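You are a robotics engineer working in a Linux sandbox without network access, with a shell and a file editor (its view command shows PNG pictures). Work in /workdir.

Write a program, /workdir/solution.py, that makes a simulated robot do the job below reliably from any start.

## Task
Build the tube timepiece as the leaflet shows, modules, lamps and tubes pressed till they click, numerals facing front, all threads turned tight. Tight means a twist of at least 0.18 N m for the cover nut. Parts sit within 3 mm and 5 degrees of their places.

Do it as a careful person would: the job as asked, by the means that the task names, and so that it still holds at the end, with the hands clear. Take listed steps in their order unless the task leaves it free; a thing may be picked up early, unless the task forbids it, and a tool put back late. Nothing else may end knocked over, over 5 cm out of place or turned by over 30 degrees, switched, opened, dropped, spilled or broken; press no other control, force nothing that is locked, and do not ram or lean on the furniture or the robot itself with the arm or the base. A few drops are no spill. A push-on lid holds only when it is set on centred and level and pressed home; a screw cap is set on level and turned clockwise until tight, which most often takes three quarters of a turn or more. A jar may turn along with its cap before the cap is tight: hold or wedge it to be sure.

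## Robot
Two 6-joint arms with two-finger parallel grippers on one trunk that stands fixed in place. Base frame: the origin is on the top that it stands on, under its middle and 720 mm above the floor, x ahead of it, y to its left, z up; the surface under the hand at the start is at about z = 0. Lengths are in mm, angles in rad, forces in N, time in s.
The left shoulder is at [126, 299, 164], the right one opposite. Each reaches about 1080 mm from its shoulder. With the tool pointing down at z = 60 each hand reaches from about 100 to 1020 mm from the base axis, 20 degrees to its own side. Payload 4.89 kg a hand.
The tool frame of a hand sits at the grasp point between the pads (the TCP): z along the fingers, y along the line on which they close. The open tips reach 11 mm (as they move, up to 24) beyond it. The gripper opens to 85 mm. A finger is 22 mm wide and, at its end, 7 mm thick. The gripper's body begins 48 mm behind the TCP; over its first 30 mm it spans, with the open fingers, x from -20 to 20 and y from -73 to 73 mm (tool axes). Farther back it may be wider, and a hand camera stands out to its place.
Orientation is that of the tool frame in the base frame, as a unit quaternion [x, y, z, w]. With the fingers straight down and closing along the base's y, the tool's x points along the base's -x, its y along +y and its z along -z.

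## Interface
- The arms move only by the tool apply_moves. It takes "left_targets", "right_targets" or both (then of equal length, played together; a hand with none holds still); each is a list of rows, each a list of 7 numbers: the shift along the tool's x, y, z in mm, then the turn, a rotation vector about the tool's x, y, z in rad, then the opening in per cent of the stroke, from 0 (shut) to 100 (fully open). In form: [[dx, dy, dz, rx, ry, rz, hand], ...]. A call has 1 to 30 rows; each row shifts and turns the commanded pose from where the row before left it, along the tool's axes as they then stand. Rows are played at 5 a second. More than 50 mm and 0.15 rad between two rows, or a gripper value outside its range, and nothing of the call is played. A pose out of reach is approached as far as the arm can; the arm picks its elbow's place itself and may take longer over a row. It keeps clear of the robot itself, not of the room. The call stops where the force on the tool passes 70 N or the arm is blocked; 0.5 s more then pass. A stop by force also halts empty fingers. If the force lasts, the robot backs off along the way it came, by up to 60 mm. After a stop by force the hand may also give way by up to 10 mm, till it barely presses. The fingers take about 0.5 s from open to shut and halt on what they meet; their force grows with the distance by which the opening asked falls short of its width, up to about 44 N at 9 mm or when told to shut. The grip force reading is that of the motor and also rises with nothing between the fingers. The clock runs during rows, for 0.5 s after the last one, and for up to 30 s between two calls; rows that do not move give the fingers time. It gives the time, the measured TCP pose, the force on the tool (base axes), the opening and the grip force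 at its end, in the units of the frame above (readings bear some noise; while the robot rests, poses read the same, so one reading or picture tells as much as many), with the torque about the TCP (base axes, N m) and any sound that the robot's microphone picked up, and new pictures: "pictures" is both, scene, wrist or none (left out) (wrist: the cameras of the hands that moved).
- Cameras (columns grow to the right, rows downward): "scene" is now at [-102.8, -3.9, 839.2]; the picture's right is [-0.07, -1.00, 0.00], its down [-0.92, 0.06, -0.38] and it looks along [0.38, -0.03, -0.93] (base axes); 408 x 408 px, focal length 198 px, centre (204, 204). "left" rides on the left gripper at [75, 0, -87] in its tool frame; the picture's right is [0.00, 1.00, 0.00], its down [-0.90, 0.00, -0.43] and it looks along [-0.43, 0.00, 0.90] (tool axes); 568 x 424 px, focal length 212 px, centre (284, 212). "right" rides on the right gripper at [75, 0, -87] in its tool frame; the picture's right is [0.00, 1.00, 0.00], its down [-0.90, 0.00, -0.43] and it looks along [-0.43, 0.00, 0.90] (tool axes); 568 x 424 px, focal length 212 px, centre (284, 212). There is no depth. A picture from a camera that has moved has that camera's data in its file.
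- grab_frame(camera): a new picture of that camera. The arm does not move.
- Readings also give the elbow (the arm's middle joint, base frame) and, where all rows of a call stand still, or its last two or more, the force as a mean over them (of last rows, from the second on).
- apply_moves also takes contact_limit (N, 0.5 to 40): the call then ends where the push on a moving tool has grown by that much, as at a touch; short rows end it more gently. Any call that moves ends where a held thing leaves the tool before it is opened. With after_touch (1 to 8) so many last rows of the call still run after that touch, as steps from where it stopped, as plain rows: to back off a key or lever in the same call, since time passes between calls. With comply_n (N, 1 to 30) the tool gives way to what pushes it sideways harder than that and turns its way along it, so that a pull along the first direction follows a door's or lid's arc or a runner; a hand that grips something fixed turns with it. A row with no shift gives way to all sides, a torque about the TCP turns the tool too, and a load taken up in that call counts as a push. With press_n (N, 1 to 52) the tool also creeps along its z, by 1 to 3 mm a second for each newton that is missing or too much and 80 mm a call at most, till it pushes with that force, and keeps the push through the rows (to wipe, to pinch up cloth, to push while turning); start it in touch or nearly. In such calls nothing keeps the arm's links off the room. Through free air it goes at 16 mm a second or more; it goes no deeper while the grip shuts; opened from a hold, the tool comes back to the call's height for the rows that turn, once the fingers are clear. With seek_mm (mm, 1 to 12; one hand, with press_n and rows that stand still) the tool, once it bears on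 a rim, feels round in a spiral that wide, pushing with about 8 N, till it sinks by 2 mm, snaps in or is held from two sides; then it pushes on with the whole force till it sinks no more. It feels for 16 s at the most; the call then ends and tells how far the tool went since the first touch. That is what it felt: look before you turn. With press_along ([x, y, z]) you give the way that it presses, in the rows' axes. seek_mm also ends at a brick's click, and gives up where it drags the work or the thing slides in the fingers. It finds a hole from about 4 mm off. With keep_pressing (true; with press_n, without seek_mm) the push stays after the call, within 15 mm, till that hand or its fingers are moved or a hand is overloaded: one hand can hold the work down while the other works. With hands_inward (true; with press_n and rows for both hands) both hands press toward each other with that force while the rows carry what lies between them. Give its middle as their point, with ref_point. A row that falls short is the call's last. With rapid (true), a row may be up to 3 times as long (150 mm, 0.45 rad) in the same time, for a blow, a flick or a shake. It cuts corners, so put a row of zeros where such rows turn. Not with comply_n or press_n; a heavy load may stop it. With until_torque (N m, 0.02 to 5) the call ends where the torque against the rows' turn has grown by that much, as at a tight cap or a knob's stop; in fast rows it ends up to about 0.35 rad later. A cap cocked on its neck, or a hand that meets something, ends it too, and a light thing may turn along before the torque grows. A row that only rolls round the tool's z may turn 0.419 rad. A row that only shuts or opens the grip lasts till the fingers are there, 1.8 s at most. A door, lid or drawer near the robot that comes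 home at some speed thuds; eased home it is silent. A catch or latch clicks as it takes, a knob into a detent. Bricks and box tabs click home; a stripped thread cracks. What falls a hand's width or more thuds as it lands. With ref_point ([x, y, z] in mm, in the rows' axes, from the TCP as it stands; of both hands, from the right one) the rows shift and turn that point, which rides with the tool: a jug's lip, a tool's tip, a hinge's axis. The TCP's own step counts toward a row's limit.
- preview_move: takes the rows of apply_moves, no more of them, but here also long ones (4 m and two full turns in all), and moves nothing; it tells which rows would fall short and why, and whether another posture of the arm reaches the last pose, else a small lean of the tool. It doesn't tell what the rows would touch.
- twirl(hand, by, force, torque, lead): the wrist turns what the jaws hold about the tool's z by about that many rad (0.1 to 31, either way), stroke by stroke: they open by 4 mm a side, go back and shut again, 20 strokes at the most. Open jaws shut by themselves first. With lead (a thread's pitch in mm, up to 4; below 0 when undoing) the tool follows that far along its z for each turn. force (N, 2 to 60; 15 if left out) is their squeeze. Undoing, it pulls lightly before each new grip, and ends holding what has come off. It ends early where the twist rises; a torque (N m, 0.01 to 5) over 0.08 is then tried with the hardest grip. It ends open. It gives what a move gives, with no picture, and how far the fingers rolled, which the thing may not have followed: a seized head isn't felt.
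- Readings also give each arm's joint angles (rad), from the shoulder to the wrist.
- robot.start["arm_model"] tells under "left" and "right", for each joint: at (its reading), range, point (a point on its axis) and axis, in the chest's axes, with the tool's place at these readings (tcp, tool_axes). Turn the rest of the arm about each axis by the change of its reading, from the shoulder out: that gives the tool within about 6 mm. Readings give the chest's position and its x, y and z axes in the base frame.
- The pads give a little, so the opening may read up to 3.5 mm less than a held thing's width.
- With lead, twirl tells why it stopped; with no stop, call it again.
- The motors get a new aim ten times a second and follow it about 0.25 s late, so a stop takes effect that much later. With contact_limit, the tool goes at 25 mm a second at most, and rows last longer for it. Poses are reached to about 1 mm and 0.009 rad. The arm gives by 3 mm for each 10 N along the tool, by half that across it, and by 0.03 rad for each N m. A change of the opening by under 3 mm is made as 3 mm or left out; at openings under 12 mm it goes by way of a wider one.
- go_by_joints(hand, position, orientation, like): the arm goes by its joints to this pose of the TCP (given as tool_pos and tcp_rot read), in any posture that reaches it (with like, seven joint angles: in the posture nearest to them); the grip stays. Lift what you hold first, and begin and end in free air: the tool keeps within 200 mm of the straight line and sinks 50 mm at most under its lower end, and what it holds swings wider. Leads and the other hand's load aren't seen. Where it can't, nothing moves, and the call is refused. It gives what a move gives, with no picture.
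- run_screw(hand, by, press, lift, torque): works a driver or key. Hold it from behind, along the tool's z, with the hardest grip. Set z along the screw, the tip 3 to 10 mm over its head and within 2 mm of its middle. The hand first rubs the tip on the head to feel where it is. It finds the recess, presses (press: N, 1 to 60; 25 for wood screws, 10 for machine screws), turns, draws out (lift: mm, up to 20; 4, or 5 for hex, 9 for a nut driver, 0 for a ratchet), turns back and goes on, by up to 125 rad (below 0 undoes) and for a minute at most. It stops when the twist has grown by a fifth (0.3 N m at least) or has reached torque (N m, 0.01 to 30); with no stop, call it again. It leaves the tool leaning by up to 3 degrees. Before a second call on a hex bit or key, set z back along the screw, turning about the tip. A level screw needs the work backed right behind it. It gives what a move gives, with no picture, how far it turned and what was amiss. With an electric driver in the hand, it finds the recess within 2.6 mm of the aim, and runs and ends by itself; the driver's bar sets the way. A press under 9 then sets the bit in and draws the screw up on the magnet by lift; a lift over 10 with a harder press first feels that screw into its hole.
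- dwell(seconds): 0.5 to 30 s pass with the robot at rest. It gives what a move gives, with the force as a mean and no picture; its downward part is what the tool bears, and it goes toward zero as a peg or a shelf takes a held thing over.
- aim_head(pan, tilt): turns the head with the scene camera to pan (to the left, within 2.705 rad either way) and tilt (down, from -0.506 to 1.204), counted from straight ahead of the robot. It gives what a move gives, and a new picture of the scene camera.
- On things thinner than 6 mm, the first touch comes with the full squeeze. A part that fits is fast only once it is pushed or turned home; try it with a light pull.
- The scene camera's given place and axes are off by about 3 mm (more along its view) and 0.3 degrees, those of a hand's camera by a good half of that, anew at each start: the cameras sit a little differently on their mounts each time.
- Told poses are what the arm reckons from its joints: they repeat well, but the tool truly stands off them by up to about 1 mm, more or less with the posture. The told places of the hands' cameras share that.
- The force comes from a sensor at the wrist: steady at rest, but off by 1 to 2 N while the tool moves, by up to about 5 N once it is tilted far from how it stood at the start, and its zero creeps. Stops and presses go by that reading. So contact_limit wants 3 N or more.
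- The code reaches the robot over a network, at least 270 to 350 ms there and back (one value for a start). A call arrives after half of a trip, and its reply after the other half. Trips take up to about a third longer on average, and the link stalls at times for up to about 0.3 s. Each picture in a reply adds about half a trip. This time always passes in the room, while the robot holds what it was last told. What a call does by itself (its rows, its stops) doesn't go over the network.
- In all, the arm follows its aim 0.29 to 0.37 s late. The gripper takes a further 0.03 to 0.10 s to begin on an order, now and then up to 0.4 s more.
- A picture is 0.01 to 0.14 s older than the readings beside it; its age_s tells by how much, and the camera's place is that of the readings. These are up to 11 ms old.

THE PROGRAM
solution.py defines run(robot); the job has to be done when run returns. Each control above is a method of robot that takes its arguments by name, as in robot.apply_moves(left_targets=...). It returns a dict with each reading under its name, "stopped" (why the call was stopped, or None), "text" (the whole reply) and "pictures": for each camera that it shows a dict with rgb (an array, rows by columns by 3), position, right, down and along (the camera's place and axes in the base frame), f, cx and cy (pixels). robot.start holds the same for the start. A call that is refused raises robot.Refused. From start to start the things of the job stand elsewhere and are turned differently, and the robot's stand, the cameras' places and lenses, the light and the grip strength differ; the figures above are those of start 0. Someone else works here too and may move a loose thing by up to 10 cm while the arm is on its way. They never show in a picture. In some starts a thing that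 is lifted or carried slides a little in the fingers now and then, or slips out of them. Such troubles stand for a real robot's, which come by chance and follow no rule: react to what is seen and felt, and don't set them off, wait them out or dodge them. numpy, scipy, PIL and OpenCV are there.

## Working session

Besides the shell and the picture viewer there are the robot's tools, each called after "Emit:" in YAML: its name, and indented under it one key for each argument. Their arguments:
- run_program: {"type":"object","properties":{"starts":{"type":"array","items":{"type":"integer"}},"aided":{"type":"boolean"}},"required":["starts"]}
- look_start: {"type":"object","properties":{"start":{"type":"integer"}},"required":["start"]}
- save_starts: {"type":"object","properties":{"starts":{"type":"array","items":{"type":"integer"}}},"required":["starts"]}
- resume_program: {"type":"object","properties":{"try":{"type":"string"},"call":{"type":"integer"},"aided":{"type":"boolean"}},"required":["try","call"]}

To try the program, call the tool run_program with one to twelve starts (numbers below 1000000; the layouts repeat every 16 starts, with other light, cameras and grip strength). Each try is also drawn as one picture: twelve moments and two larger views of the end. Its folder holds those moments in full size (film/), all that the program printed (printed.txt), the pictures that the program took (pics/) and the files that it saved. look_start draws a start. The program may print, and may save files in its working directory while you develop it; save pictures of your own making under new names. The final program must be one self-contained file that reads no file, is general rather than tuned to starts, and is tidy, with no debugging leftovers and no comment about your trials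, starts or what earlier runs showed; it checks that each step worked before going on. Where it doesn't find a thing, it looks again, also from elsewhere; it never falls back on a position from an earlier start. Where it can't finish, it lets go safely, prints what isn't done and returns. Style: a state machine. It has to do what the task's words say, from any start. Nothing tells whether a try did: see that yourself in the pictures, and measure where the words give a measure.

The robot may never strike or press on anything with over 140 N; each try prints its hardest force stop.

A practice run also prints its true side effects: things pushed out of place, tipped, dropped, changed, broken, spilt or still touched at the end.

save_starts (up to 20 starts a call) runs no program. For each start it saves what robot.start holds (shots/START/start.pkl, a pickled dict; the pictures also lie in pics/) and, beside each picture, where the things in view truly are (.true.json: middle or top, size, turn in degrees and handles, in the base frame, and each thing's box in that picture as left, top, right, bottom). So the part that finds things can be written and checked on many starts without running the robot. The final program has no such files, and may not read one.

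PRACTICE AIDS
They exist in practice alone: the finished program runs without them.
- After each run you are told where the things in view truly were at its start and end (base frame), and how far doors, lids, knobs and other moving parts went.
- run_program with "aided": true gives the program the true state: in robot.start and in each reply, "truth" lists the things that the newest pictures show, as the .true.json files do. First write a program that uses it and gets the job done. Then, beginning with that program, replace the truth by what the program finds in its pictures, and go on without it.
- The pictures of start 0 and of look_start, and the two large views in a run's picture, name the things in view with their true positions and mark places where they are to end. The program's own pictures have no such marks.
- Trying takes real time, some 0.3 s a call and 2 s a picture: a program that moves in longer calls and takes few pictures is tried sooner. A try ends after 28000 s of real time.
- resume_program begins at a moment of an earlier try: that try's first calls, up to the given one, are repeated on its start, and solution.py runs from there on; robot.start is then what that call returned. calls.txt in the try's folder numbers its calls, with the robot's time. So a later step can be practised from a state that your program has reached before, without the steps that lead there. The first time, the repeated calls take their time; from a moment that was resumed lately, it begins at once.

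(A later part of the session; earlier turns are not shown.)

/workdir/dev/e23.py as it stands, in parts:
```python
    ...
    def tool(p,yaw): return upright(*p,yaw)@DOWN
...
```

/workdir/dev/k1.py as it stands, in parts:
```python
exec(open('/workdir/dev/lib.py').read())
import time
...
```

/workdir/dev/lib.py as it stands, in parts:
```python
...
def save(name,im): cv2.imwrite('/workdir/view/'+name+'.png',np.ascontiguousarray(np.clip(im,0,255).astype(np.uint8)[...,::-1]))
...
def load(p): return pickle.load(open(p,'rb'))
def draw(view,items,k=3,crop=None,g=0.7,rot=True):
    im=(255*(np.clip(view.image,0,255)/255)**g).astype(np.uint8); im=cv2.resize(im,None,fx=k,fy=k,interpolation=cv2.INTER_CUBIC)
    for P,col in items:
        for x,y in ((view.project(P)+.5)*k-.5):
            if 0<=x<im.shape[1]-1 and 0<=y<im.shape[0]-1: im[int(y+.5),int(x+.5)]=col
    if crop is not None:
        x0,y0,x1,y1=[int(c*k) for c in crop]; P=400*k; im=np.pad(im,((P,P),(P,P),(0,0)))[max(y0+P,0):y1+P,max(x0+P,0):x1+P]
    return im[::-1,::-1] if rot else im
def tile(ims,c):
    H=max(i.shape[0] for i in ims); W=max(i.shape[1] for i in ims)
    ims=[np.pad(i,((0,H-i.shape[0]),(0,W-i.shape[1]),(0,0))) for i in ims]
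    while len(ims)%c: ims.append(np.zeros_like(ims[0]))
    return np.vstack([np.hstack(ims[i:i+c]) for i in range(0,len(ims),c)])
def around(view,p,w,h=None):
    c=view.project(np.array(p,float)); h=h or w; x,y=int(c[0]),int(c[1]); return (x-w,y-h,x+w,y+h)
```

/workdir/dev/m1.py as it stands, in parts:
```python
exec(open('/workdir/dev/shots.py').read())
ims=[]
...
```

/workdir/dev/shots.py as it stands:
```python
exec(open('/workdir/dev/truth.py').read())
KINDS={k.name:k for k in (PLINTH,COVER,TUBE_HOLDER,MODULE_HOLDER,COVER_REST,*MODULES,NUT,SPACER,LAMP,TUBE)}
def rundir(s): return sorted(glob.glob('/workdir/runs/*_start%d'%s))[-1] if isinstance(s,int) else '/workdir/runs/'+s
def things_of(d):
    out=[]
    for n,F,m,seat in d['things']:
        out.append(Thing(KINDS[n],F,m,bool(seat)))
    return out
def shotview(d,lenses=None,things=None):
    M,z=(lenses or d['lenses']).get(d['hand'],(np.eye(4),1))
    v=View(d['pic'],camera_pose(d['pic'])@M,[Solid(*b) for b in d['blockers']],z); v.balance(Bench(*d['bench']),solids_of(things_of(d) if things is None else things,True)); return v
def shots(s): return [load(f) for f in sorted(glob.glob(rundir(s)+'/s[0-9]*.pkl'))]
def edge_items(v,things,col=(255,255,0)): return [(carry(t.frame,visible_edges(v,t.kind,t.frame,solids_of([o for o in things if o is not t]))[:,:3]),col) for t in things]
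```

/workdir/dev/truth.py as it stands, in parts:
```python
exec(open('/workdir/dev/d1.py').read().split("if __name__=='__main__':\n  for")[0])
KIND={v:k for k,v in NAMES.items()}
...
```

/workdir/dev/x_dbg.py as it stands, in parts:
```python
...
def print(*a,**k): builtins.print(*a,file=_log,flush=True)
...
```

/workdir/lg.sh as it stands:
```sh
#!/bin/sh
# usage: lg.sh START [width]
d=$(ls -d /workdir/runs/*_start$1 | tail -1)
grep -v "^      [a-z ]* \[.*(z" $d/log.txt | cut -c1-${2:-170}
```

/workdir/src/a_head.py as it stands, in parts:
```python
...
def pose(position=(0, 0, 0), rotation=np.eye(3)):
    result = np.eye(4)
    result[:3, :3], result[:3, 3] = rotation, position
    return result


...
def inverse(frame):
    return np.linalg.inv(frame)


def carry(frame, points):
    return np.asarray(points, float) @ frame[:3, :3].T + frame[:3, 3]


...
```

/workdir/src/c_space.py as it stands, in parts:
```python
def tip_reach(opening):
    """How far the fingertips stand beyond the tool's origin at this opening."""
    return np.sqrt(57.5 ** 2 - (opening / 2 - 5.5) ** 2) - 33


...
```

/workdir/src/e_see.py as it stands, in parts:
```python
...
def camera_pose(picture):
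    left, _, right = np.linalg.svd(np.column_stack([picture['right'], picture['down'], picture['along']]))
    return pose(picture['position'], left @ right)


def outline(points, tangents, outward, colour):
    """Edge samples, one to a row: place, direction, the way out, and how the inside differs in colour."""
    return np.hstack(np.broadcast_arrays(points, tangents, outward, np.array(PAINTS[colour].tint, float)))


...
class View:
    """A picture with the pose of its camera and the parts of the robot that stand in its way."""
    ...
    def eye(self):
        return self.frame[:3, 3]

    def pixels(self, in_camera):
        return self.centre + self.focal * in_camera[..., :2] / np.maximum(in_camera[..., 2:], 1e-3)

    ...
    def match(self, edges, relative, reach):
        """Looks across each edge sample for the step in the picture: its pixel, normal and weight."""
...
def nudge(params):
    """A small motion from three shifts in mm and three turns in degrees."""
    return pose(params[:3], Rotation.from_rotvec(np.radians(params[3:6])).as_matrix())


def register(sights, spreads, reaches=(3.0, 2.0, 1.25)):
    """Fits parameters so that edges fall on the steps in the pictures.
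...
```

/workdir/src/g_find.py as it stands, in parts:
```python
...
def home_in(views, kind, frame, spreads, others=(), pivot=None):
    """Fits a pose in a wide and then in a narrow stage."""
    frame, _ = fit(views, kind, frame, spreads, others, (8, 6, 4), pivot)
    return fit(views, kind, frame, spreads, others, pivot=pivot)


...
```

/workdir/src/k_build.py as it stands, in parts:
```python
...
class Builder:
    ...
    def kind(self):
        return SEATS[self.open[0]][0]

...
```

```bash
cd /workdir && ./lg.sh 21 175 | grep -v "shot \|miss\|^\[align\|^\[fetch\|^\[set_in\|^\[release\|^\[check\|^\[press\|hover" | grep -v "^[a-z_ ]*: \[\|^time_s\|^left_\|^right_\|^chest\|^head\|joints allow" | sed -n '5,135p'
```

```text
[locate] t 128.5 call 52 cpu 1.5 supply module [ 334.61 -345.18    7.  ] y-114 t0 m0.81
[plan] t 128.5 call 52 cpu 0.0 right seat 0 cost 1 lean 0/0 open 29
      TRUE supply module off(tool) [-1.1 -0.4 -0. ] dyaw -1 tilt 1/1
      load 0.75 [-0.75 -0.97 -0.15] [ 0.  -0.1 -0.9] | 0.80 [-1.97 -0.92  1.17] [ 0.  -0.8 -0.7] gap 15.8
      TRUE supply module off(tool) [-0.6 -0.6 -0.1] dyaw -0 tilt 0/1
      load 0.79 [-0.83 -1.29  0.11] [ 0.  -0.  -0.3] | 0.79 [-1.12 -1.25  0.41] [ 0.  -0.3 -0.5] gap 15.8
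      TRUE supply module off(tool) [-0.3  0.4  0. ] dyaw 0 tilt 1/1
      load 0.80 [-1.14 -1.3   0.09] [ 0.  -0.1 -0.4] | 0.81 [-1.26 -1.26  0.25] [ 0.1 -0.2 -0.8] gap 15.8
      peck [0. 0. 0.] touch 5.6 height 3.1 [-1.  -4.2 16.4]  [-0.3  -0.34]
      ! apply_moves 73 None ['snap']
      press 18 height -0.2 [-1.5 -3.9 14.7] snap
      check 0.33 [0.08 0.03 0.  ] edges 0.66
[locate] t 178.7 call 84 cpu 1.4 controller module [ 363.67 -280.92    7.  ] y-114 t0 m0.75
[plan] t 178.7 call 84 cpu 0.0 right seat 1 cost 4 lean 0/0 open 29
      TRUE controller module off(tool) [ 0.1 -0.4 -0.7] dyaw -0 tilt 1/1
      load 0.69 [-0.21 -1.38  0.19] [-0.   1.  -0.4] | 0.83 [ 1.14 -1.22 -1.12] [-0.1  3.  -1.1] gap 15.8
      TRUE controller module off(tool) [-0.7  1.6  1.2] dyaw -1 tilt 3/0
      load 0.73 [-0.08 -0.25 -0.12] [-0.  -0.1  1.2] | 0.74 [-2.21 -0.3   1.12] [-0.3 -4.4  2.3] gap 15.8
      TRUE controller module off(tool) [-0.7  1.3  0.6] dyaw -1 tilt 3/0
      load 0.71 [-0.26 -0.18 -0.36] [-0.  -0.5  1.2] | 0.72 [-2.35 -0.44  1.07] [ 0.6 -4.2  2.1] gap 15.8
      peck [0. 0. 0.] touch 7.5 height 6.1 [-1.2 -3.7 16.9]  [0.77 0.64]
      press 18 height 6.1 [ 0.5 -4.7 19. ] 
      ! apply_moves 106 None ['snap']
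      press 25 height 2.5 [-2.3 -3.3 16.2] snap
      check 0.37 [-0.87 -0.15  0.  ] edges 0.67
the spacer is no longer where it was
[locate] t 230.8 call 117 cpu 1.2 timekeeper module [ 395.21 -210.54    7.  ] y-114 t0 m0.76
[plan] t 230.8 call 117 cpu 0.0 right seat 2 cost 8 lean 0/0 open 32
      TRUE timekeeper module off(tool) [-1.1  0.1 -0.4] dyaw -0 tilt 1/1
      load 0.74 [-0.43 -1.57 -0.04] [-0.  -0.2 -0.2] | 0.78 [-1.33 -1.53  0.98] [ 0.1 -1.1 -0.2] gap 19.4
      TRUE timekeeper module off(tool) [-0.4 -0.3 -0.6] dyaw -1 tilt 1/1
      load 0.69 [-0.57 -1.16  0.18] [-0.   0.  -0.2] | 0.79 [-2.08 -1.1   2.02] [ 0.1 -1.3 -0.1] gap 19.4
      TRUE timekeeper module off(tool) [-0.6 -0.4  0.2] dyaw -1 tilt 1/1
      load 0.70 [-0.46 -1.08  0.1 ] [-0.  -0.2  0.1] | 0.75 [-2.02 -1.01  1.91] [ 0.1 -1.4  0.3] gap 19.4
      peck [0. 0. 0.] touch 5.6 height 3.5 [-2.4 -3.2 15.9]  [0.28 0.25]
      press 18 height 3.4 [-2.9 -3.7 18.6] 
      ! apply_moves 139 None ['snap']
      press 25 height -0.1 [-3.9 -4.  25.1] snap
      check 0.31 [0.23 0.38 0.  ] edges 0.57
      lag [-4.4 -2.4  0.4] 0.4960854109563041 47
      off [-4.2 -2.3  0.6] 0.45924270624871194 .1
[locate] t 303.3 call 155 cpu 1.4 spacer [ 120.79 -291.69   -0.  ] y0 t0 m0.88
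[plan] t 303.3 call 155 cpu 0.2 left seat 3 cost 27 lean 6/6 open 26
      TRUE cover spacer off(tool) [ 0.8  0.4 -0.8] dyaw 105 tilt 0/0
      load 0.92 [-0.6   0.1   0.09] [ 0. -0.  0.] | 0.96 [-0.92  0.05 -0.16] [-0.  -6.3  0. ] gap 13.0
      TRUE cover spacer off(tool) [ 0.2  0.6 -0.5] dyaw 106 tilt 1/1
      load 0.74 [-0.41 -0.67  0.17] [-0. -0.  0.] | 0.89 [-2.   -0.38  3.47] [0.  7.7 0. ] gap 13.0
      TRUE cover spacer off(tool) [ 3.   0.3 -3.4] dyaw 105 tilt 7/1
      load 1.00 [ 0.22  0.44 -0.02] [-0.  0. -0.] | 1.00 [ 0.33  0.44 -0.18] [-0.   0.2 -0. ] gap 13.0
      peck [0. 0. 0.] touch 20.4 height 20.4 [-1.1  1.3  4.7]  [ 0.29 -0.41]
      peck [0.9 0.  0. ] touch 20.4 height 20.4 [-1.4  1.5  5.3]  [ 0.84 -0.04]
      peck [0.45 0.78 0.  ] touch 20.5 height 20.5 [-1.9  2.5  7.3]  [0.59 0.19]
      peck [-0.45  0.78  0.  ] touch 20.3 height 20.5 [-1.1  1.6  5.1]  [-0.18  0.51]
      peck [-0.9  0.   0. ] touch 20.0 height 15.5 [-5.2 -1.9  2.3]  [-1.91 -0.8 ]
      press 6 height 9.8 [-5.  -1.5  4.3] 
      press 6 height 9.7 [-4.9 -1.5  4.7] 
      press 9 height 9.4 [-5.5 -0.1  8.9] 
      press 12 height -3.0 [-1.7  3.9 12.8] 
      check 0.41 [-5.24 -2.14  0.  ] edges 0.86
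[search] t 401.1 call 220 cpu 1.1 
[locate] t 410.7 call 226 cpu 0.8 spacer [253.16 -12.37  -0.  ] y0 t0 m0.86
[plan] t 410.7 call 226 cpu 0.2 left seat 4 cost 2 lean 0/0 open 26
      TRUE cover spacer off(tool) [-0.1  0.1 -0.1] dyaw 118 tilt 1/1
      load 1.00 [ 0.4  -0.17  0.07] [-0. -0. -0.] | 1.00 [ 0.32 -0.15  0.79] [0. 5. 0.] gap 14.0
      TRUE cover spacer off(tool) [-0.4 -0.3 -0.4] dyaw 118 tilt 1/1
      load 0.78 [ 0.47 -0.1   0.03] [ 0. -0. -0.] | 0.84 [ 0.46 -0.11  0.62] [0.  4.3 0. ] gap 14.0
      peck [0. 0. 0.] touch -0.4 height -0.4 [-0.7  0.2  1.1]  [ 0.08 -0.42]
      press 6 height -0.4 [-1.7  1.1  6. ] 
      check 0.52 [ 2.81 -0.5   0.  ] edges 0.80
[locate] t 454.1 call 254 cpu 1.3 cover [401.09  19.74  12.  ] y90 t0 m0.76
[plan] t 454.1 call 254 cpu 0.0 left seat 5 cost 4 lean 0/0 open 51
      TRUE clock cover off(tool) [ 0.1 -0.2 -0.4] dyaw 180 tilt 1/1
      load 0.77 [-0.5   0.03  0.02] [ 0.  -0.1  0.2] | 0.78 [-0.49  0.01  0.08] [ 0.1 -0.2  0.2] gap 38.2
      TRUE clock cover off(tool) [0.  0.2 0.1] dyaw -180 tilt 1/1
      load 0.75 [-0.6   0.2   0.26] [ 0.1 -0.2  0.2] | 0.75 [-0.59  0.2   0.27] [ 0.1 -0.2  0.2] gap 38.2
      TRUE clock cover off(tool) [ 0.1 -0.2 -0. ] dyaw -180 tilt 1/1
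      load 0.75 [-0.41  0.1   0.13] [ 0.1 -0.1  0.2] | 0.75 [-0.41  0.1   0.14] [ 0.1 -0.1  0.2] gap 38.2
      peck [0. 0. 0.] touch -0.1 height -0.1 [-0.9  1.4  1.4]  [-0.   0.2]
      press 6 height -0.3 [-0.5  2.   5.4] 
      check 0.83 [ 0.08 -0.21  0.  ] edges 0.75
[locate] t 511.0 call 286 cpu 0.8 nut [207.62  80.11   0.  ] y0 t0 m0.80
[plan] t 511.0 call 286 cpu 2.3 left seat 7 cost 28 lean 0/0 open 39
      TRUE cover nut off(tool) [ 0.2 -0.2 -0.2] dyaw -75 tilt 0/0
      load 0.57 [0.06 0.48 0.14] [-0.  -0.1  0. ] | 0.58 [-0.21  0.48  0.39] [-0.  -0.5 -0. ] gap 26.3
      TRUE cover nut off(tool) [ 0.1 -0.3  0.1] dyaw -75 tilt 0/0
      load 0.52 [-0.11  0.5  -0.  ] [ 0.  -0.1 -0. ] | 0.59 [-1.48  0.47  1.42] [ 0.  -1.6 -0. ] gap 26.3
      peck [-2.48 -0.28  0.  ] touch 8.5 height 8.5 [-1.3  1.5  7.1]  [-2.85 -0.96]
      peck [0. 0. 0.] touch 5.9 height 5.9 [-0.4  1.2  4.9]  [ 0.22 -0.8 ]
      stroke 300 height 5.2 [-1.2  2.   5.2] 0.02
      stroke 300 height 4.5 [0.  0.7 3.7] -0.02
      stroke 300 height 3.9 [-1.   1.2  3.2] 0.01
      stroke 300 height 3.1 [-1.1  1.4  3.7] -0.01
      stroke 300 height 2.9 [-0.7  1.1  3. ] 0.02
      stroke 300 height 1.5 [-0.4  1.4  4.1] -0.02
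      stroke 300 height 0.6 [-0.2  1.2  3. ] 0.01
      ! apply_moves 346 stopped in row 4 (left hand): the torque grew by the amount asked; the commanded pose is now the measured one []
      twist -0.04 height 0.6
      twist 0.10 height 0.6
      twist 0.13 height 0.6
      twist 0.20 height 0.6
      twist 0.20 height 0.6
      twist 0.23 height 0.6
      twist 0.29 height 0.6
[screw] t 654.8 call 352 cpu 0.2 
      check 0.81 [ 0.06 -0.    0.  ] edges 0.78
[locate] t 669.8 call 362 cpu 0.6 nut [ 266.06 -430.33    0.  ] y0 t0 m0.84
[plan] t 669.8 call 362 cpu 1.1 left seat 6 cost 42 lean 0/0 open 39
      TRUE cover nut off(tool) [-0.7  0.1 -0.2] dyaw -86 tilt 0/0
      load 0.63 [0.03 0.79 0.06] [ 0.  -0.1  0. ] | 0.67 [-0.31  0.81  0.19] [ 0.  -1.3 -0. ] gap 25.9
      TRUE cover nut off(tool) [-0.6 -0.  -0. ] dyaw -86 tilt 0/0
      load 0.60 [-0.24  0.75 -0.05] [ 0.  -0.1  0. ] | 0.63 [-0.42  0.73 -0.18] [ 0.  -1.3  0. ] gap 25.6
      peck [-2.47  0.37  0.  ] touch 9.2 height 9.1 [0.  1.7 5.2]  [-2.81 -0.03]
      peck [0. 0. 0.] touch 6.5 height 6.4 [-0.6  3.   4.7]  [-0.19 -0.23]
      stroke 300 height 5.7 [ 1.9 -1.5  2.2] 0.01
      stroke 300 height 4.7 [-1.   1.9  3.3] -0.02
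      stroke 300 height 4.0 [-0.3  1.6  3. ] -0.03
      stroke 300 height 2.2 [-0.8  1.4  5.2] -0.01
      stroke 300 height 1.9 [-0.9  2.   6. ] 0.0
      stroke 300 height 0.3 [-1.1  2.6  5. ] -0.02
      stroke 300 height -0.2 [-0.9  2.2  3. ] 0.01
      ! apply_moves 422 stopped in row 6 (left hand): the torque grew by the amount asked; the commanded pose is now the measured one []
      twist -0.21 height -0.5
      twist 0.18 height -0.6
      twist 0.23 height -0.6
      twist 0.19 height -0.6
      twist 0.25 height -0.5
      twist 0.34 height -0.5
[screw] t 805.2 call 427 cpu 0.2 
      check 0.81 [ 0.06 -0.01  0.  ] edges 0.69
[locate] t 821.9 call 437 cpu 0.9 lamp [233.44 161.39   7.  ] y0 t0 m0.80
[plan] t 821.9 call 437 cpu 0.4 left seat 8 cost 2 lean 0/0 open 25
```

```bash
cd /workdir && ./lg.sh 21 175 | sed -n '/t 821.9 call 437 cpu 0.4/,$p' | grep -v "^\[align\|^\[fetch\|^\[set_in\|^\[release\|^\[check\|^\[press\|hover" | head -40;  ./lg.sh 19 190 | grep "shot\|lens" | head -14
```

```text
[plan] t 821.9 call 437 cpu 0.4 left seat 8 cost 2 lean 0/0 open 25
   shot 71 left t 829.9 [233. 161. 102.] yaw 90 lean 0
   shot 72 left t 848.4 [  96. -158.  124.] yaw -144 lean 0
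      TRUE dot lamp off(tool) [-0.   0.4 -0.1] dyaw -100 tilt 0/1
      load 0.59 [-0.81 -0.17  0.06] [-0.   0.2  0. ] | 0.77 [-3.38 -0.15  4.7 ] [-0. -1. -0.] gap 11.5
      miss 2.68 [ 130.84 -134.81    0.71] 6.36
   shot 73 left t 852.5 [  98. -157.   87.] yaw -144 lean 1
      TRUE dot lamp off(tool) [ 2.4  0.3 -5.1] dyaw -100 tilt 1/1
      load 0.77 [ 0.07  0.09 -0.05] [0.  0.2 0. ] | 0.80 [-0.15  0.09  0.57] [0. 1. 0.] gap 11.5
      miss 0.14 [ 131.09 -134.73    0.67] 6.37
      peck [0. 0. 0.] touch 2.1 height 2.1 [-0.4 -0.3 -0.3]  [ 0.13 -0.44]
      press 18 height 2.0 [-1.4  4.7 17.2] 
      press 25 height 2.0 [-1.9  6.5 24.7] 
      press 32 height 2.0 [-2.9  6.9 33.7] 
      press 39 height 0.6 [-5.8  6.6 38.1] 
      press 46 height -4.3 [-10.    5.3  42.1] 
press_home: the lamp does not go home
[recover] t 871.7 call 462 cpu 0.0 
   shot 74 left t 874.1 [  98. -156.  130.] yaw -144 lean 1
      TRUE dot lamp off(tool) [  2.1   0.8 -11. ] dyaw -103 tilt 12/1
      load 0.38 [-2.64  0.1   0.  ] [-0.  0. -0.] | 0.61 [-0.64  0.04  0.14] [-0.  11.2 -0. ] gap 11.5
      miss 0.54 [ 131.11 -134.85    0.43] 6.35
   shot 75 left t 878.5 [ 106. -151.   85.] yaw -144 lean 11
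      TRUE dot lamp off(tool) [  6.8   0.6 -11.7] dyaw -104 tilt 1/1
      load 0.60 [-3.31 -0.06 -0.31] [ 0.   0.3 -0. ] | 0.76 [ 3.6  -0.07 -2.08] [ 0. 14.  0.] gap 11.5
      miss 3.00 [ 131.43 -134.66    0.64] 6.45
   shot 76 left t 881.5 [ 111. -147.   81.] yaw -144 lean 25
      TRUE dot lamp off(tool) [  7.7   0.3 -11. ] dyaw -104 tilt 13/0
      load 0.65 [ 0.13 -0.65 -0.23] [0.  0.2 0. ] | 0.65 [ 1.16 -0.57 -0.95] [ 0.   2.1 -0. ] gap 11.5
      miss 0.59 [ 131.02 -134.61    0.58] 6.51
   shot 77 left t 884.3 [ 111. -148.   81.] yaw -144 lean 25
      TRUE dot lamp off(tool) [  7.6   0.2 -10.8] dyaw -104 tilt 13/0
      load 0.70 [ 0.29 -0.31 -0.13] [ 0.   0.1 -0. ] | 0.74 [ 0.96 -0.31 -0.75] [ 0.   1.3 -0. ] gap 11.5
      miss 0.59 [ 131.2  -134.84    0.51] 6.53
      peck [0. 0. 0.] touch 7.7 height 7.8 [-2.5  2.3  6. ]  [ 0.3  -0.28]
      peck [0.9 0.  0. ] touch 7.5 height 7.5 [-2.7  1.5  6.4]  [ 1.21 -0.38]
      peck [0.45 0.78 0.  ] touch 7.5 height 7.6 [-2.6  1.4  5.8]  [0.15 0.6 ]
      peck [-0.45  0.78  0.  ] touch 7.2 height 4.2 [-6.1  0.   3. ]  [-1.9   0.46]
      press 18 height 1.5 [-8.2  1.2 18.8] 
      press 25 height 1.5 [-9.1  2.7 24.1] 
   shot 0 left t 31.4 [202. 105. 233.] yaw -135 lean 2
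   shot 1 left t 36.6 [257.  62. 123.] yaw 150 lean 3
   shot 2 left t 44.5 [181. 178. 124.] yaw -30 lean 3
   shot 3 left t 49.5 [191. 101. 126.] yaw 30 lean 8
left lens [ 0.27 -3.38  1.18] [-0.31  0.16 -0.14] 1.0012807129259615 0.8484848484848485
   shot 4 left t 55.4 [281. 421. 235.] yaw 30 lean 2
   shot 5 left t 60.2 [281. 161. 235.] yaw 30 lean 2
   shot 6 right t 84.3 [237. 109. 233.] yaw -30 lean 2
   shot 7 right t 90.3 [233.  52. 123.] yaw 75 lean 3
   shot 8 right t 95.8 [240. 152. 116.] yaw 165 lean 15
   shot 9 right t 103.0 [172. 103. 116.] yaw 15 lean 20
right lens [1.1  0.46 0.53] [-0.1  -0.57  0.24] 1.0084262161639204 0.8171485543369891
   shot 10 right t 108.8 [ 275. -119.  235.] yaw -60 lean 2
   shot 11 right t 113.6 [ 275. -379.  235.] yaw -60 lean 2
```

```bash
cd /workdir && cat > dev/vs.py <<'E'
exec(open('/workdir/dev/lib.py').read()); exec(open('/workdir/dev/shots.py').read())
def held_view(d,k=4,w=70,plain=False,refit=True):
    v=shotview(d); T=things_of(d); items=[]
    if d['load'] is not None:
        L=T[d['load']]; tool=d.get('measured',d['aim']); L.frame=tool@d['held']
        if refit: L.frame,sh=home_in([v],L.kind,L.frame,(1.5,1,.2,.1,.2,.5*(L.kind.period>0)),pivot=pose(L.middle,tool[:3,:3])); print('%.2f'%sh)
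        items=edge_items(v,[L],(255,255,0)); c=L.middle
    else: c=carry(d['aim'],(0,0,30))
    return draw(v,[] if plain else items,k,around(v,c,w))
if __name__=='__main__':
    ims=[]
    for a in sys.argv[1:]:
        r,i=a.split(':'); d=load('/workdir/runs/%s/s%03d.pkl'%(r if '_' in r else os.path.basename(rundir(int(r))),int(i)))
        ims.append(held_view(d,7,34))
    save('vs',tile(ims,3))
E
grep -B1 "TRUE" runs/037_start21/log.txt | grep -A1 shot | grep -v "^--" | paste - - | awk '{print $2,$3,$(NF-12),$(NF-11),$(NF-10),$(NF-9)}' | head -30 | tr '\n' ';'; grep -B1 "TRUE contr" runs/037_start19/log.txt | head -2
```

```text
15 right 1 TRUE supply module;16 right lean 1 TRUE supply;17 right 1 TRUE supply module;22 right 1 TRUE controller module;23 right lean 3 TRUE controller;24 right lean 3 TRUE controller;29 right lean 1 TRUE timekeeper;30 right lean 1 TRUE timekeeper;31 right lean 1 TRUE timekeeper;36 left 6 TRUE cover spacer;37 left 7 TRUE cover spacer;38 left 13 TRUE cover spacer;47 left lean 1 TRUE cover;48 left lean 1 TRUE cover;53 left 1 TRUE clock cover;54 left lean 1 TRUE clock;55 left TRUE clock cover off(tool);60 left 0 TRUE cover nut;61 left 0 TRUE cover nut;66 left lean 0 TRUE cover;67 left 0 TRUE cover nut;72 left lean 0 TRUE dot;73 left 1 TRUE dot lamp;74 left TRUE dot lamp off(tool);75 left 11 TRUE dot lamp;76 left TRUE dot lamp off(tool);77 left 25 TRUE dot lamp;78 left TRUE dot lamp off(tool);79 left TRUE dot lamp off(tool);80 left TRUE dot lamp off(tool);   shot 22 right t 220.9 [197. 117. 119.] yaw -158 lean 1
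      TRUE controller module off(tool) [ 0.8 -0.7  0. ] dyaw 0 tilt 1/1
```

```bash
cd /workdir && python3 dev/vs.py 037_start21:15 037_start21:22 037_start19:22 037_start21:29 037_start21:60 037_start21:72
```

```text
0.75
0.55
0.73
0.75
0.57
0.59
```

View /workdir/view/vs.png

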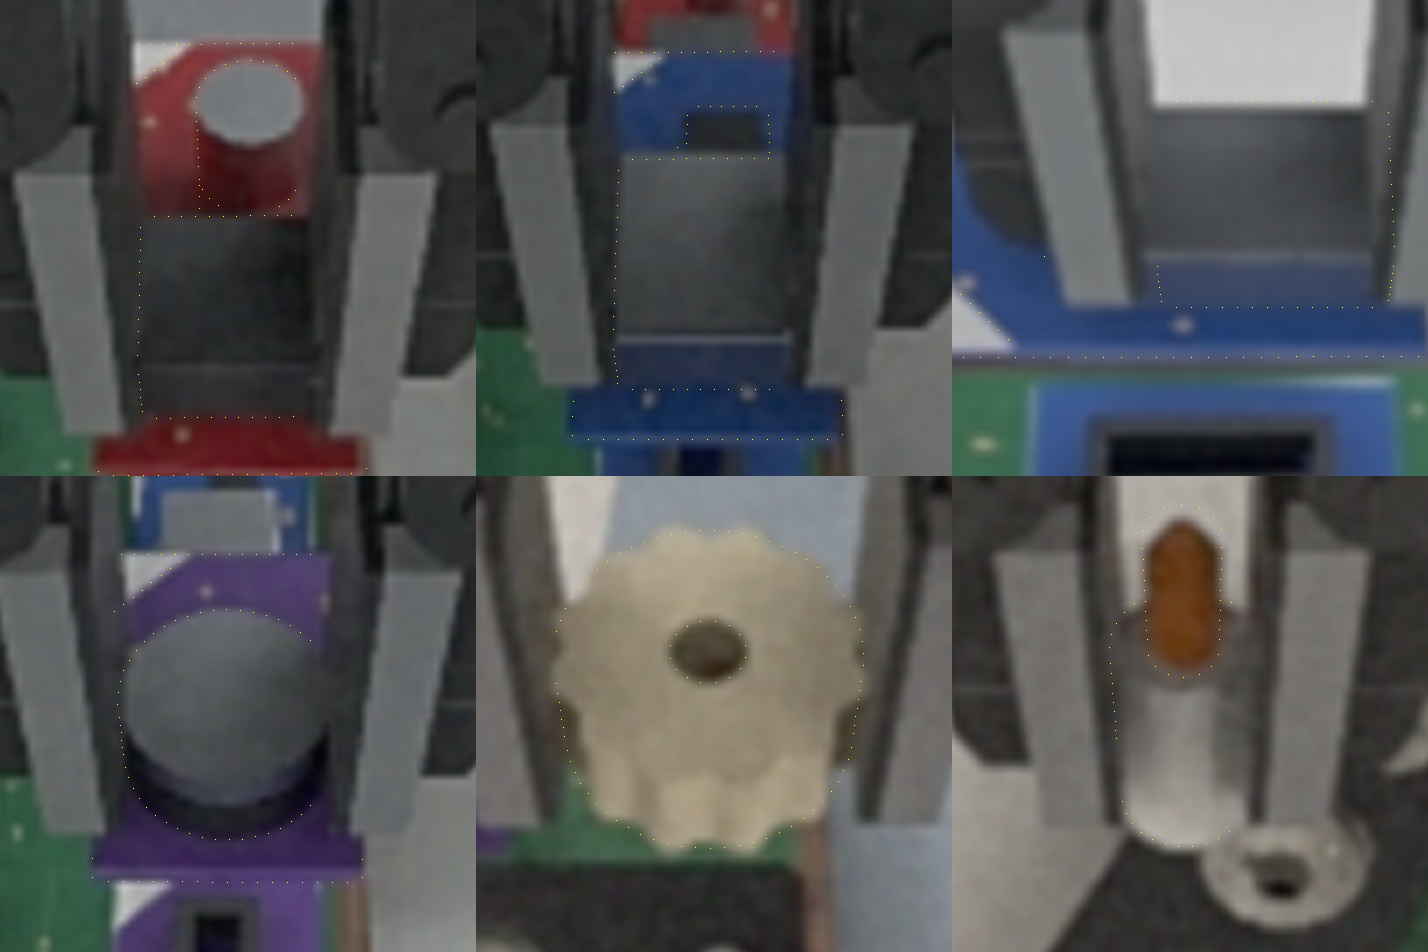

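```bash
cd /workdir && cat > /tmp/t.py <<'E'
exec(open('/workdir/dev/lib.py').read()); exec(open('/workdir/dev/shots.py').read())
ims=[]
for r,i in (('037_start21',1),('037_start19',7),('037_start21',20),('037_start21',35)):
    d=load('/workdir/runs/%s/s%03d.pkl'%(r,i)); v=shotview(d,lenses=load('/workdir/runs/%s/s015.pkl'%r)['lenses']); g=d['gap']; t=tip_reach(g); print(g,t)
    items=[]
    for s in (1,-1):
        P=np.vstack([np.linspace((11,s*g/2,t),(11,s*g/2,t-37.5),30),np.linspace((11,s*(g/2+7.5),t),(11,s*(g/2+7.5),t-37.5),30),np.linspace((11,s*g/2,t),(11,s*(g/2+7.5),t),8),np.linspace((-11,s*g/2,t),(-11,s*g/2,t-37.5),30)])
        items.append((carry(d['measured'],P),(255,255,0)))
    ims.append(draw(v,items,3,around(v,carry(d['measured'],(0,0,0)),115,65)))
save('vs',tile(ims,2))
E
python3 /tmp/t.py
```

```text
85.3 10.88766911103847
85.2 10.929944229420549
24.8 24.08449877155794
26.3 23.98883662613231
```

View /workdir/view/vs.png

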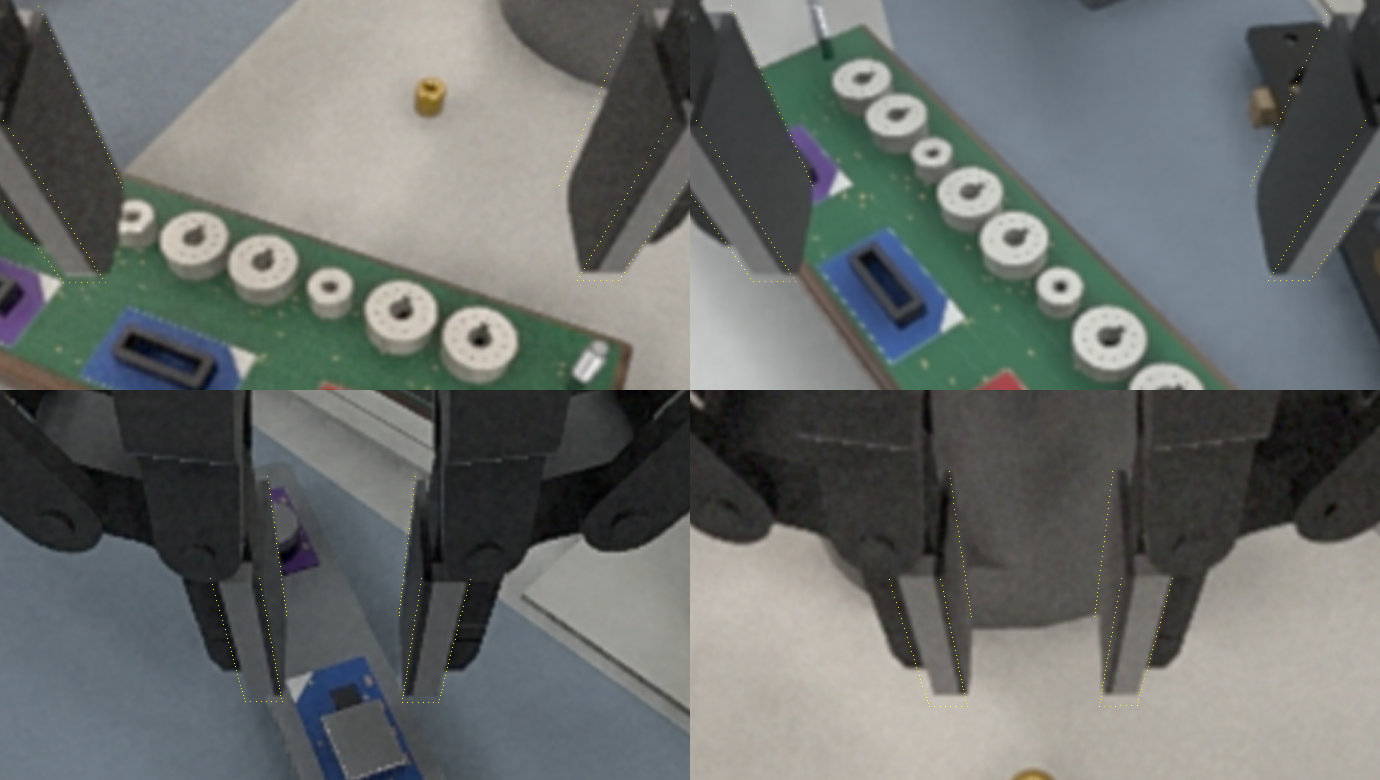

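```bash
cd /workdir && cat > dev/f1.py <<'E'
exec(open('/workdir/dev/lib.py').read()); exec(open('/workdir/dev/shots.py').read())
def pad_edges(gap,q):
    near,far,tip,inner,strip,outer,top=q; t=tip_reach(gap); E=[]; K=[]
    for s in (1,-1):
        def P(x,y,z): return np.array((x,s*(gap/2+y),t+z))
        def seg(a,b,out,col,n=8):
            sh=(np.arange(n)[:,None]+1)/(n+1); return outline(a+sh*(b-a),(b-a)/np.linalg.norm(b-a),out,col)
        E+=[seg(P(near,strip,tip),P(near,strip,top),-s*Y,'white',12),seg(P(near,outer,tip-12),P(near,outer,top),s*Y,'white'),
            seg(P(near,strip,top),P(near,outer,top),-Z,'white',4),seg(P(near,inner,tip),P(near,outer,tip),Z,'any',5),
            seg(P(near,inner,tip),P(far,inner,tip),Z,'any'),seg(P(far,inner,tip),P(far,inner,top+8),-X,'any')]
    return np.vstack(E)
obs=[]
for r in sorted(glob.glob('/workdir/runs/03[4-7]_start*')):
    S=[load(f) for f in sorted(glob.glob(r+'/s[0-9]*.pkl'))]
    if not S or len(S[-1]['lenses'])<2: continue
    L=S[-1]['lenses']
    for d in [S[1],S[3],S[7],S[9]]+[d for d in S[12:] if d['load'] is None and d['gap']<60][:8:2]:
        M,z=L[d['hand']]; v=View(d['pic'],camera_pose(d['pic'])@M,[],z); obs.append((v,d['gap'],inverse(v.frame)@d.get('measured',d['aim']),r[-11:],d['hand']))
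print(len(obs))
def solve(obs,q,reaches=(4,3,2,1.5)):
    q=np.array(q,float)
    for reach in reaches:
        M=[v.match(pad_edges(g,q),T,reach) for v,g,T,*_ in obs]
        def miss(q): return np.concatenate([((v.pixels(carry(T,pad_edges(g,q)[:,:3]))-f)*n).sum(1) for (v,g,T,*_),(f,n,w) in zip(obs,M)])
        W=np.concatenate([m[2] for m in M])
        for it in range(2):
            m=miss(q); J=np.column_stack([(miss(q+.01*e)-m)/.01 for e in np.eye(7)]); w=W/(1+(m/2.5)**2)
            q-=np.linalg.solve(J.T@(J*w[:,None])+.5*np.eye(7),J.T@(w*m))
    return q
q=solve(obs,(10,-11,-1,0,1,7.5,-37.5)); print(q)
print('wide',solve([o for o in obs if o[1]>60],q)); print('narrow',solve([o for o in obs if o[1]<60],q))
for v,g,T,r,h in obs[::3]:
    p,sh,db=register([(v,pad_edges(g,q),lambda p:T@nudge(p))],(3,3,3,0,0,0),(5,3,2,1.25)); print(r,h,g,p[:3],'%.2f'%sh,db[:3])
E
python3 dev/f1.py
```

```text
74
[ 10.27  -9.55  -1.22  -0.37   2.07   7.4  -36.  ]
wide [ -2.14 -25.07  17.06   7.32  10.8   17.2  -24.04]
narrow [  7.84 -12.7    2.54   0.44   2.53   8.04 -33.14]
034_start16 left 85.2 [ 0.37 -0.91 -0.61] 0.97 [0.07 0.05 0.13]
034_start16 right 85.2 [ 0.41 -0.17  0.  ] 0.90 [0.07 0.05 0.12]
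034_start18 right 85.1 [-0.44 -0.8  -0.58] 0.89 [0.07 0.05 0.12]
034_start19 left 85.2 [-0.67  0.11 -0.18] 0.88 [0.08 0.05 0.12]
034_start20 left 85.1 [-0.78  0.21  0.19] 0.89 [0.07 0.05 0.12]
034_start20 right 85.1 [-0.11 -0.99  0.45] 0.89 [0.07 0.05 0.12]
034_start21 right 85.3 [ 0.19  0.95 -0.17] 0.83 [0.08 0.05 0.15]
035_start16 left 85.2 [-0.14  0.5  -0.38] 0.96 [0.07 0.05 0.13]
035_start16 left 29.2 [-0.37 -0.26  0.91] 0.83 [0.19 0.06 0.3 ]
035_start25 right 85.2 [-0.52  0.12  0.08] 0.98 [0.07 0.05 0.12]
036_start16 left 85.2 [ 0.83 -0.58 -0.15] 0.92 [0.07 0.05 0.14]
036_start16 right 85.2 [ 0.68 -0.15 -0.55] 0.97 [0.07 0.05 0.13]
036_start16 left 30.8 [-1.06  0.58  1.58] 0.88 [0.19 0.06 0.3 ]
036_start25 left 85.2 [-0.1  -1.04  0.48] 0.98 [0.07 0.05 0.13]
036_start25 right 46.4 [-0.56  0.22  0.46] 0.99 [0.12 0.05 0.2 ]
036_start25 right 26.8 [-1.19 -0.5   1.69] 0.74 [0.19 0.05 0.29]
037_start16 right 85.2 [ 1.02  0.24 -0.12] 0.97 [0.07 0.05 0.13]
037_start19 left 85.2 [ 0.72 -0.66 -0.7 ] 0.91 [0.07 0.05 0.13]
037_start19 right 85.2 [ 0.13 -0.3  -0.18] 0.80 [0.07 0.05 0.13]
037_start19 right 33.3 [-0.75  0.33  0.74] 0.83 [0.16 0.05 0.25]
037_start21 right 85.3 [ 0.45  0.13 -0.08] 0.86 [0.08 0.05 0.14]
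037_start21 right 24.8 [-1.55 -1.06  1.15] 0.83 [0.24 0.06 0.35]
037_start25 left 85.2 [0.41 0.39 0.43] 0.91 [0.07 0.05 0.13]
037_start25 right 85.2 [-0.24  0.55  0.4 ] 0.90 [0.07 0.05 0.12]
037_start25 right 33.6 [-1.51  0.54  1.42] 0.80 [0.16 0.05 0.25]
```

```bash
cd /workdir && cat > /tmp/t.py <<'E'
exec(open('/workdir/dev/f1.py').read().split('obs=[]')[0])
q=np.array([ 10.27,-9.55,-1.22,-0.37,2.07,7.4,-36.])
for r in ('037_start19','037_start21'):
  S=[load(f) for f in sorted(glob.glob('/workdir/runs/'+r+'/s[0-9]*.pkl'))]; L=S[-1]['lenses']
  for i,d in list(enumerate(S))[6:26]:
    M,z=L[d['hand']]; v=View(d['pic'],camera_pose(d['pic'])@M,[],z); T=inverse(v.frame)@d['measured']
    p,sh,db=register([(v,pad_edges(d['gap'],q),lambda p:T@nudge(p))],(3,3,3,0,0,0),(5,3,2,1.25))
    K=inverse(d['measured'])@camera_pose(d['pic'])@inverse(MOUNT0)
    print(i,d['hand'],d['gap'],p[:3],'%.2f'%sh,'told mount',K[:3,3],np.degrees(Rotation.from_matrix(K[:3,:3]).as_rotvec()),'meas-aim',(d['measured']-d['aim'])[:3,3])
E
python3 /tmp/t.py
```

```text
6 right 85.2 [ 0.1   0.5  -0.23] 0.88 told mount [-0.75  0.16 -0.33] [-0.07 -0.11  0.02] meas-aim [-0.3 -0.4  0. ]
7 right 85.2 [ 0.65 -0.44 -0.32] 0.80 told mount [-0.2  -0.79 -0.25] [ 0.08 -0.04  0.06] meas-aim [-0.2  0.   0. ]
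8 right 85.2 [ 1.67  0.12 -0.63] 0.91 told mount [ 0.83 -0.23 -0.57] [ 0.06 -0.01  0.05] meas-aim [-0.3 -0.3 -0.1]
9 right 85.2 [ 0.13 -0.3  -0.18] 0.81 told mount [-0.75 -0.67 -0.16] [ 0.03 -0.16 -0.02] meas-aim [ 0.  -0.2 -0.2]
10 right 85.2 [ 0.37  0.85 -0.19] 0.88 told mount [-0.47  0.54 -0.34] [-0.2  -0.11  0.02] meas-aim [-0.4 -0.2 -0.5]
11 right 85.2 [0.13 0.65 0.02] 0.86 told mount [-0.68  0.34 -0.12] [-0.12 -0.07  0.03] meas-aim [ 0.2  0.4 -0.3]
12 right 85.2 [ 0.17  0.46 -0.23] 0.84 told mount [-0.66  0.14 -0.41] [-0.06 -0.14  0.03] meas-aim [-0.2  0.1 -0.1]
13 right 85.2 [ 0.6  -0.51 -0.13] 0.81 told mount [-0.27 -0.87 -0.15] [ 0.   -0.21  0.01] meas-aim [-0.1  0.3  0. ]
14 right 46.5 [-0.67  0.24  0.63] 0.96 told mount [-0.76 -0.22 -0.15] [-0.03 -0.15  0.02] meas-aim [0.4 0.2 0.2]
15 right 32.7 [-1.34  1.2   3.44] 0.76 told mount [ 0.76  0.75 -0.27] [-0.06 -0.02  0.09] meas-aim [ 0.   0.2 -0.3]
16 right 32.7 [-1.48  1.08  3.7 ] 0.73 told mount [ 0.59  0.63 -0.11] [-0.01  0.05  0.01] meas-aim [-0.3  0.1  0.1]
17 right 32.7 [-1.06  0.94  3.74] 0.77 told mount [ 1.    0.49 -0.01] [ 0.06  0.06 -0.03] meas-aim [-0.4 -0.2  0. ]
18 right 42.3 [1.49 1.16 0.55] 0.92 told mount [ 1.04  0.7  -0.06] [-0.04  0.11 -0.02] meas-aim [-0.1  0.2  0. ]
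19 right 42.3 [-0.1  -0.26  0.03] 0.92 told mount [-0.49 -0.71 -0.55] [ 0.05 -0.2   0.03] meas-aim [0.  0.  0.2]
20 right 42.3 [-0.46  0.5   0.45] 0.93 told mount [-0.81  0.02 -0.08] [-0.09 -0.09  0.13] meas-aim [-0.3  0.3 -0.2]
21 right 33.3 [-0.75  0.33  0.75] 0.82 told mount [-0.78 -0.17 -0.15] [-0.1  -0.19  0.1 ] meas-aim [-0.3  0.   0. ]
22 right 20.1 [-3.12  1.27  6.09] 0.62 told mount [0.9  0.84 0.08] [-0.12  0.15  0.02] meas-aim [ 0.3 -0.3  0.5]
23 right 20.1 [-3.38  0.93  6.42] 0.67 told mount [0.62 0.52 0.41] [ 0.04  0.11 -0.06] meas-aim [0.5 0.1 0.4]
24 right 20.1 [-3.49  0.99  6.1 ] 0.69 told mount [0.57 0.58 0.05] [0.07 0.11 0.07] meas-aim [0.1 0.  0.3]
25 right 20.1 [-3.36  1.32  6.05] 0.69 told mount [0.69 0.91 0.01] [-0.04  0.15  0.11] meas-aim [0.  0.2 0.2]
6 right 85.3 [-0.37 -0.4  -0.26] 0.96 told mount [-0.89 -0.02 -0.42] [-0.04  0.03  0.12] meas-aim [-0.3  0.4 -0.4]
7 right 85.3 [ 0.45  0.13 -0.07] 0.86 told mount [-0.07  0.51 -0.26] [-0.05 -0.02  0.11] meas-aim [-0.1  0.3 -0.6]
8 right 85.3 [ 0.91 -0.96 -0.02] 0.87 told mount [ 0.39 -0.63 -0.4 ] [ 0.05 -0.1   0.06] meas-aim [-0.2  0.4  0.2]
9 right 85.3 [ 0.89 -0.25 -0.04] 0.84 told mount [ 0.35  0.1  -0.38] [0.11 0.04 0.05] meas-aim [-0.1  0.3 -0.3]
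10 right 85.3 [ 0.76 -0.97 -0.33] 0.88 told mount [ 0.24 -0.62 -0.59] [ 0.04 -0.09  0.11] meas-aim [-0.2  0.1  0.1]
11 right 85.3 [ 1.24 -0.34  0.26] 0.84 told mount [ 0.72  0.02 -0.05] [0.08 0.01 0.11] meas-aim [-0.1  0.  -0.3]
12 right 85.3 [ 0.89  0.24 -0.16] 0.94 told mount [ 0.37  0.65 -0.34] [0.04 0.01 0.21] meas-aim [-0.4 -0.1 -0.4]
13 right 85.3 [ 0.16 -0.44  0.19] 0.91 told mount [-0.34 -0.04  0.08] [-0.09  0.04  0.17] meas-aim [-0.1  0.4  0.4]
14 right 29.5 [-0.68 -0.04  1.19] 0.91 told mount [-0.2   0.48 -0.14] [-0.06  0.03  0.11] meas-aim [-0.2 -0.3 -0.4]
15 right 15.8 [-4.57 -0.83  5.51] 0.64 told mount [-0.38 -0.38 -0.27] [ 0.01 -0.04  0.04] meas-aim [-0.3  0.  -0.2]
16 right 15.8 [-4.33 -1.16  5.5 ] 0.68 told mount [-0.11 -0.71 -0.3 ] [ 0.   -0.05  0.19] meas-aim [-0.2 -0.3 -0.1]
17 right 15.8 [-4.7  -1.1   5.48] 0.67 told mount [-0.53 -0.67 -0.25] [-0.05  0.01  0.07] meas-aim [-0.1 -0.3 -0.2]
18 right 24.8 [-1.15 -0.95  1.33] 0.88 told mount [-0.33 -0.43 -0.26] [-0.01 -0.08  0.2 ] meas-aim [ 0.1  0.2 -0.6]
19 right 24.8 [-1.56 -1.06  1.16] 0.83 told mount [-0.81 -0.53 -0.24] [0.01 0.01 0.12] meas-aim [ 0.1 -0.1  0.1]
20 right 24.8 [-1.01 -0.25  1.34] 0.84 told mount [-0.17  0.28 -0.2 ] [ 0.02 -0.03  0.18] meas-aim [-0.4  0.2 -0.1]
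21 right 28.8 [-1.   -0.14  1.2 ] 0.84 told mount [-0.33  0.35 -0.32] [-0.02  0.05  0.11] meas-aim [-0.4  0.   0.1]
22 right 15.8 [-4.29 -1.06  5.3 ] 0.69 told mount [-0.12 -0.64 -0.45] [-0.09  0.02  0.14] meas-aim [0.4 0.  0. ]
23 right 15.8 [-4.53 -1.07  5.46] 0.70 told mount [-0.33 -0.64 -0.32] [ 0.03 -0.09  0.15] meas-aim [-0.1  0.5  0.3]
24 right 15.8 [-4.61 -0.99  5.41] 0.70 told mount [-0.51 -0.57 -0.3 ] [-0.05 -0.13  0.11] meas-aim [-0.3  0.2 -0.2]
25 right 24.8 [-1.41 -1.08  1.15] 0.92 told mount [-0.53 -0.56 -0.5 ] [-0.06 -0.14  0.11] meas-aim [ 0.  -0.1 -0.3]
```

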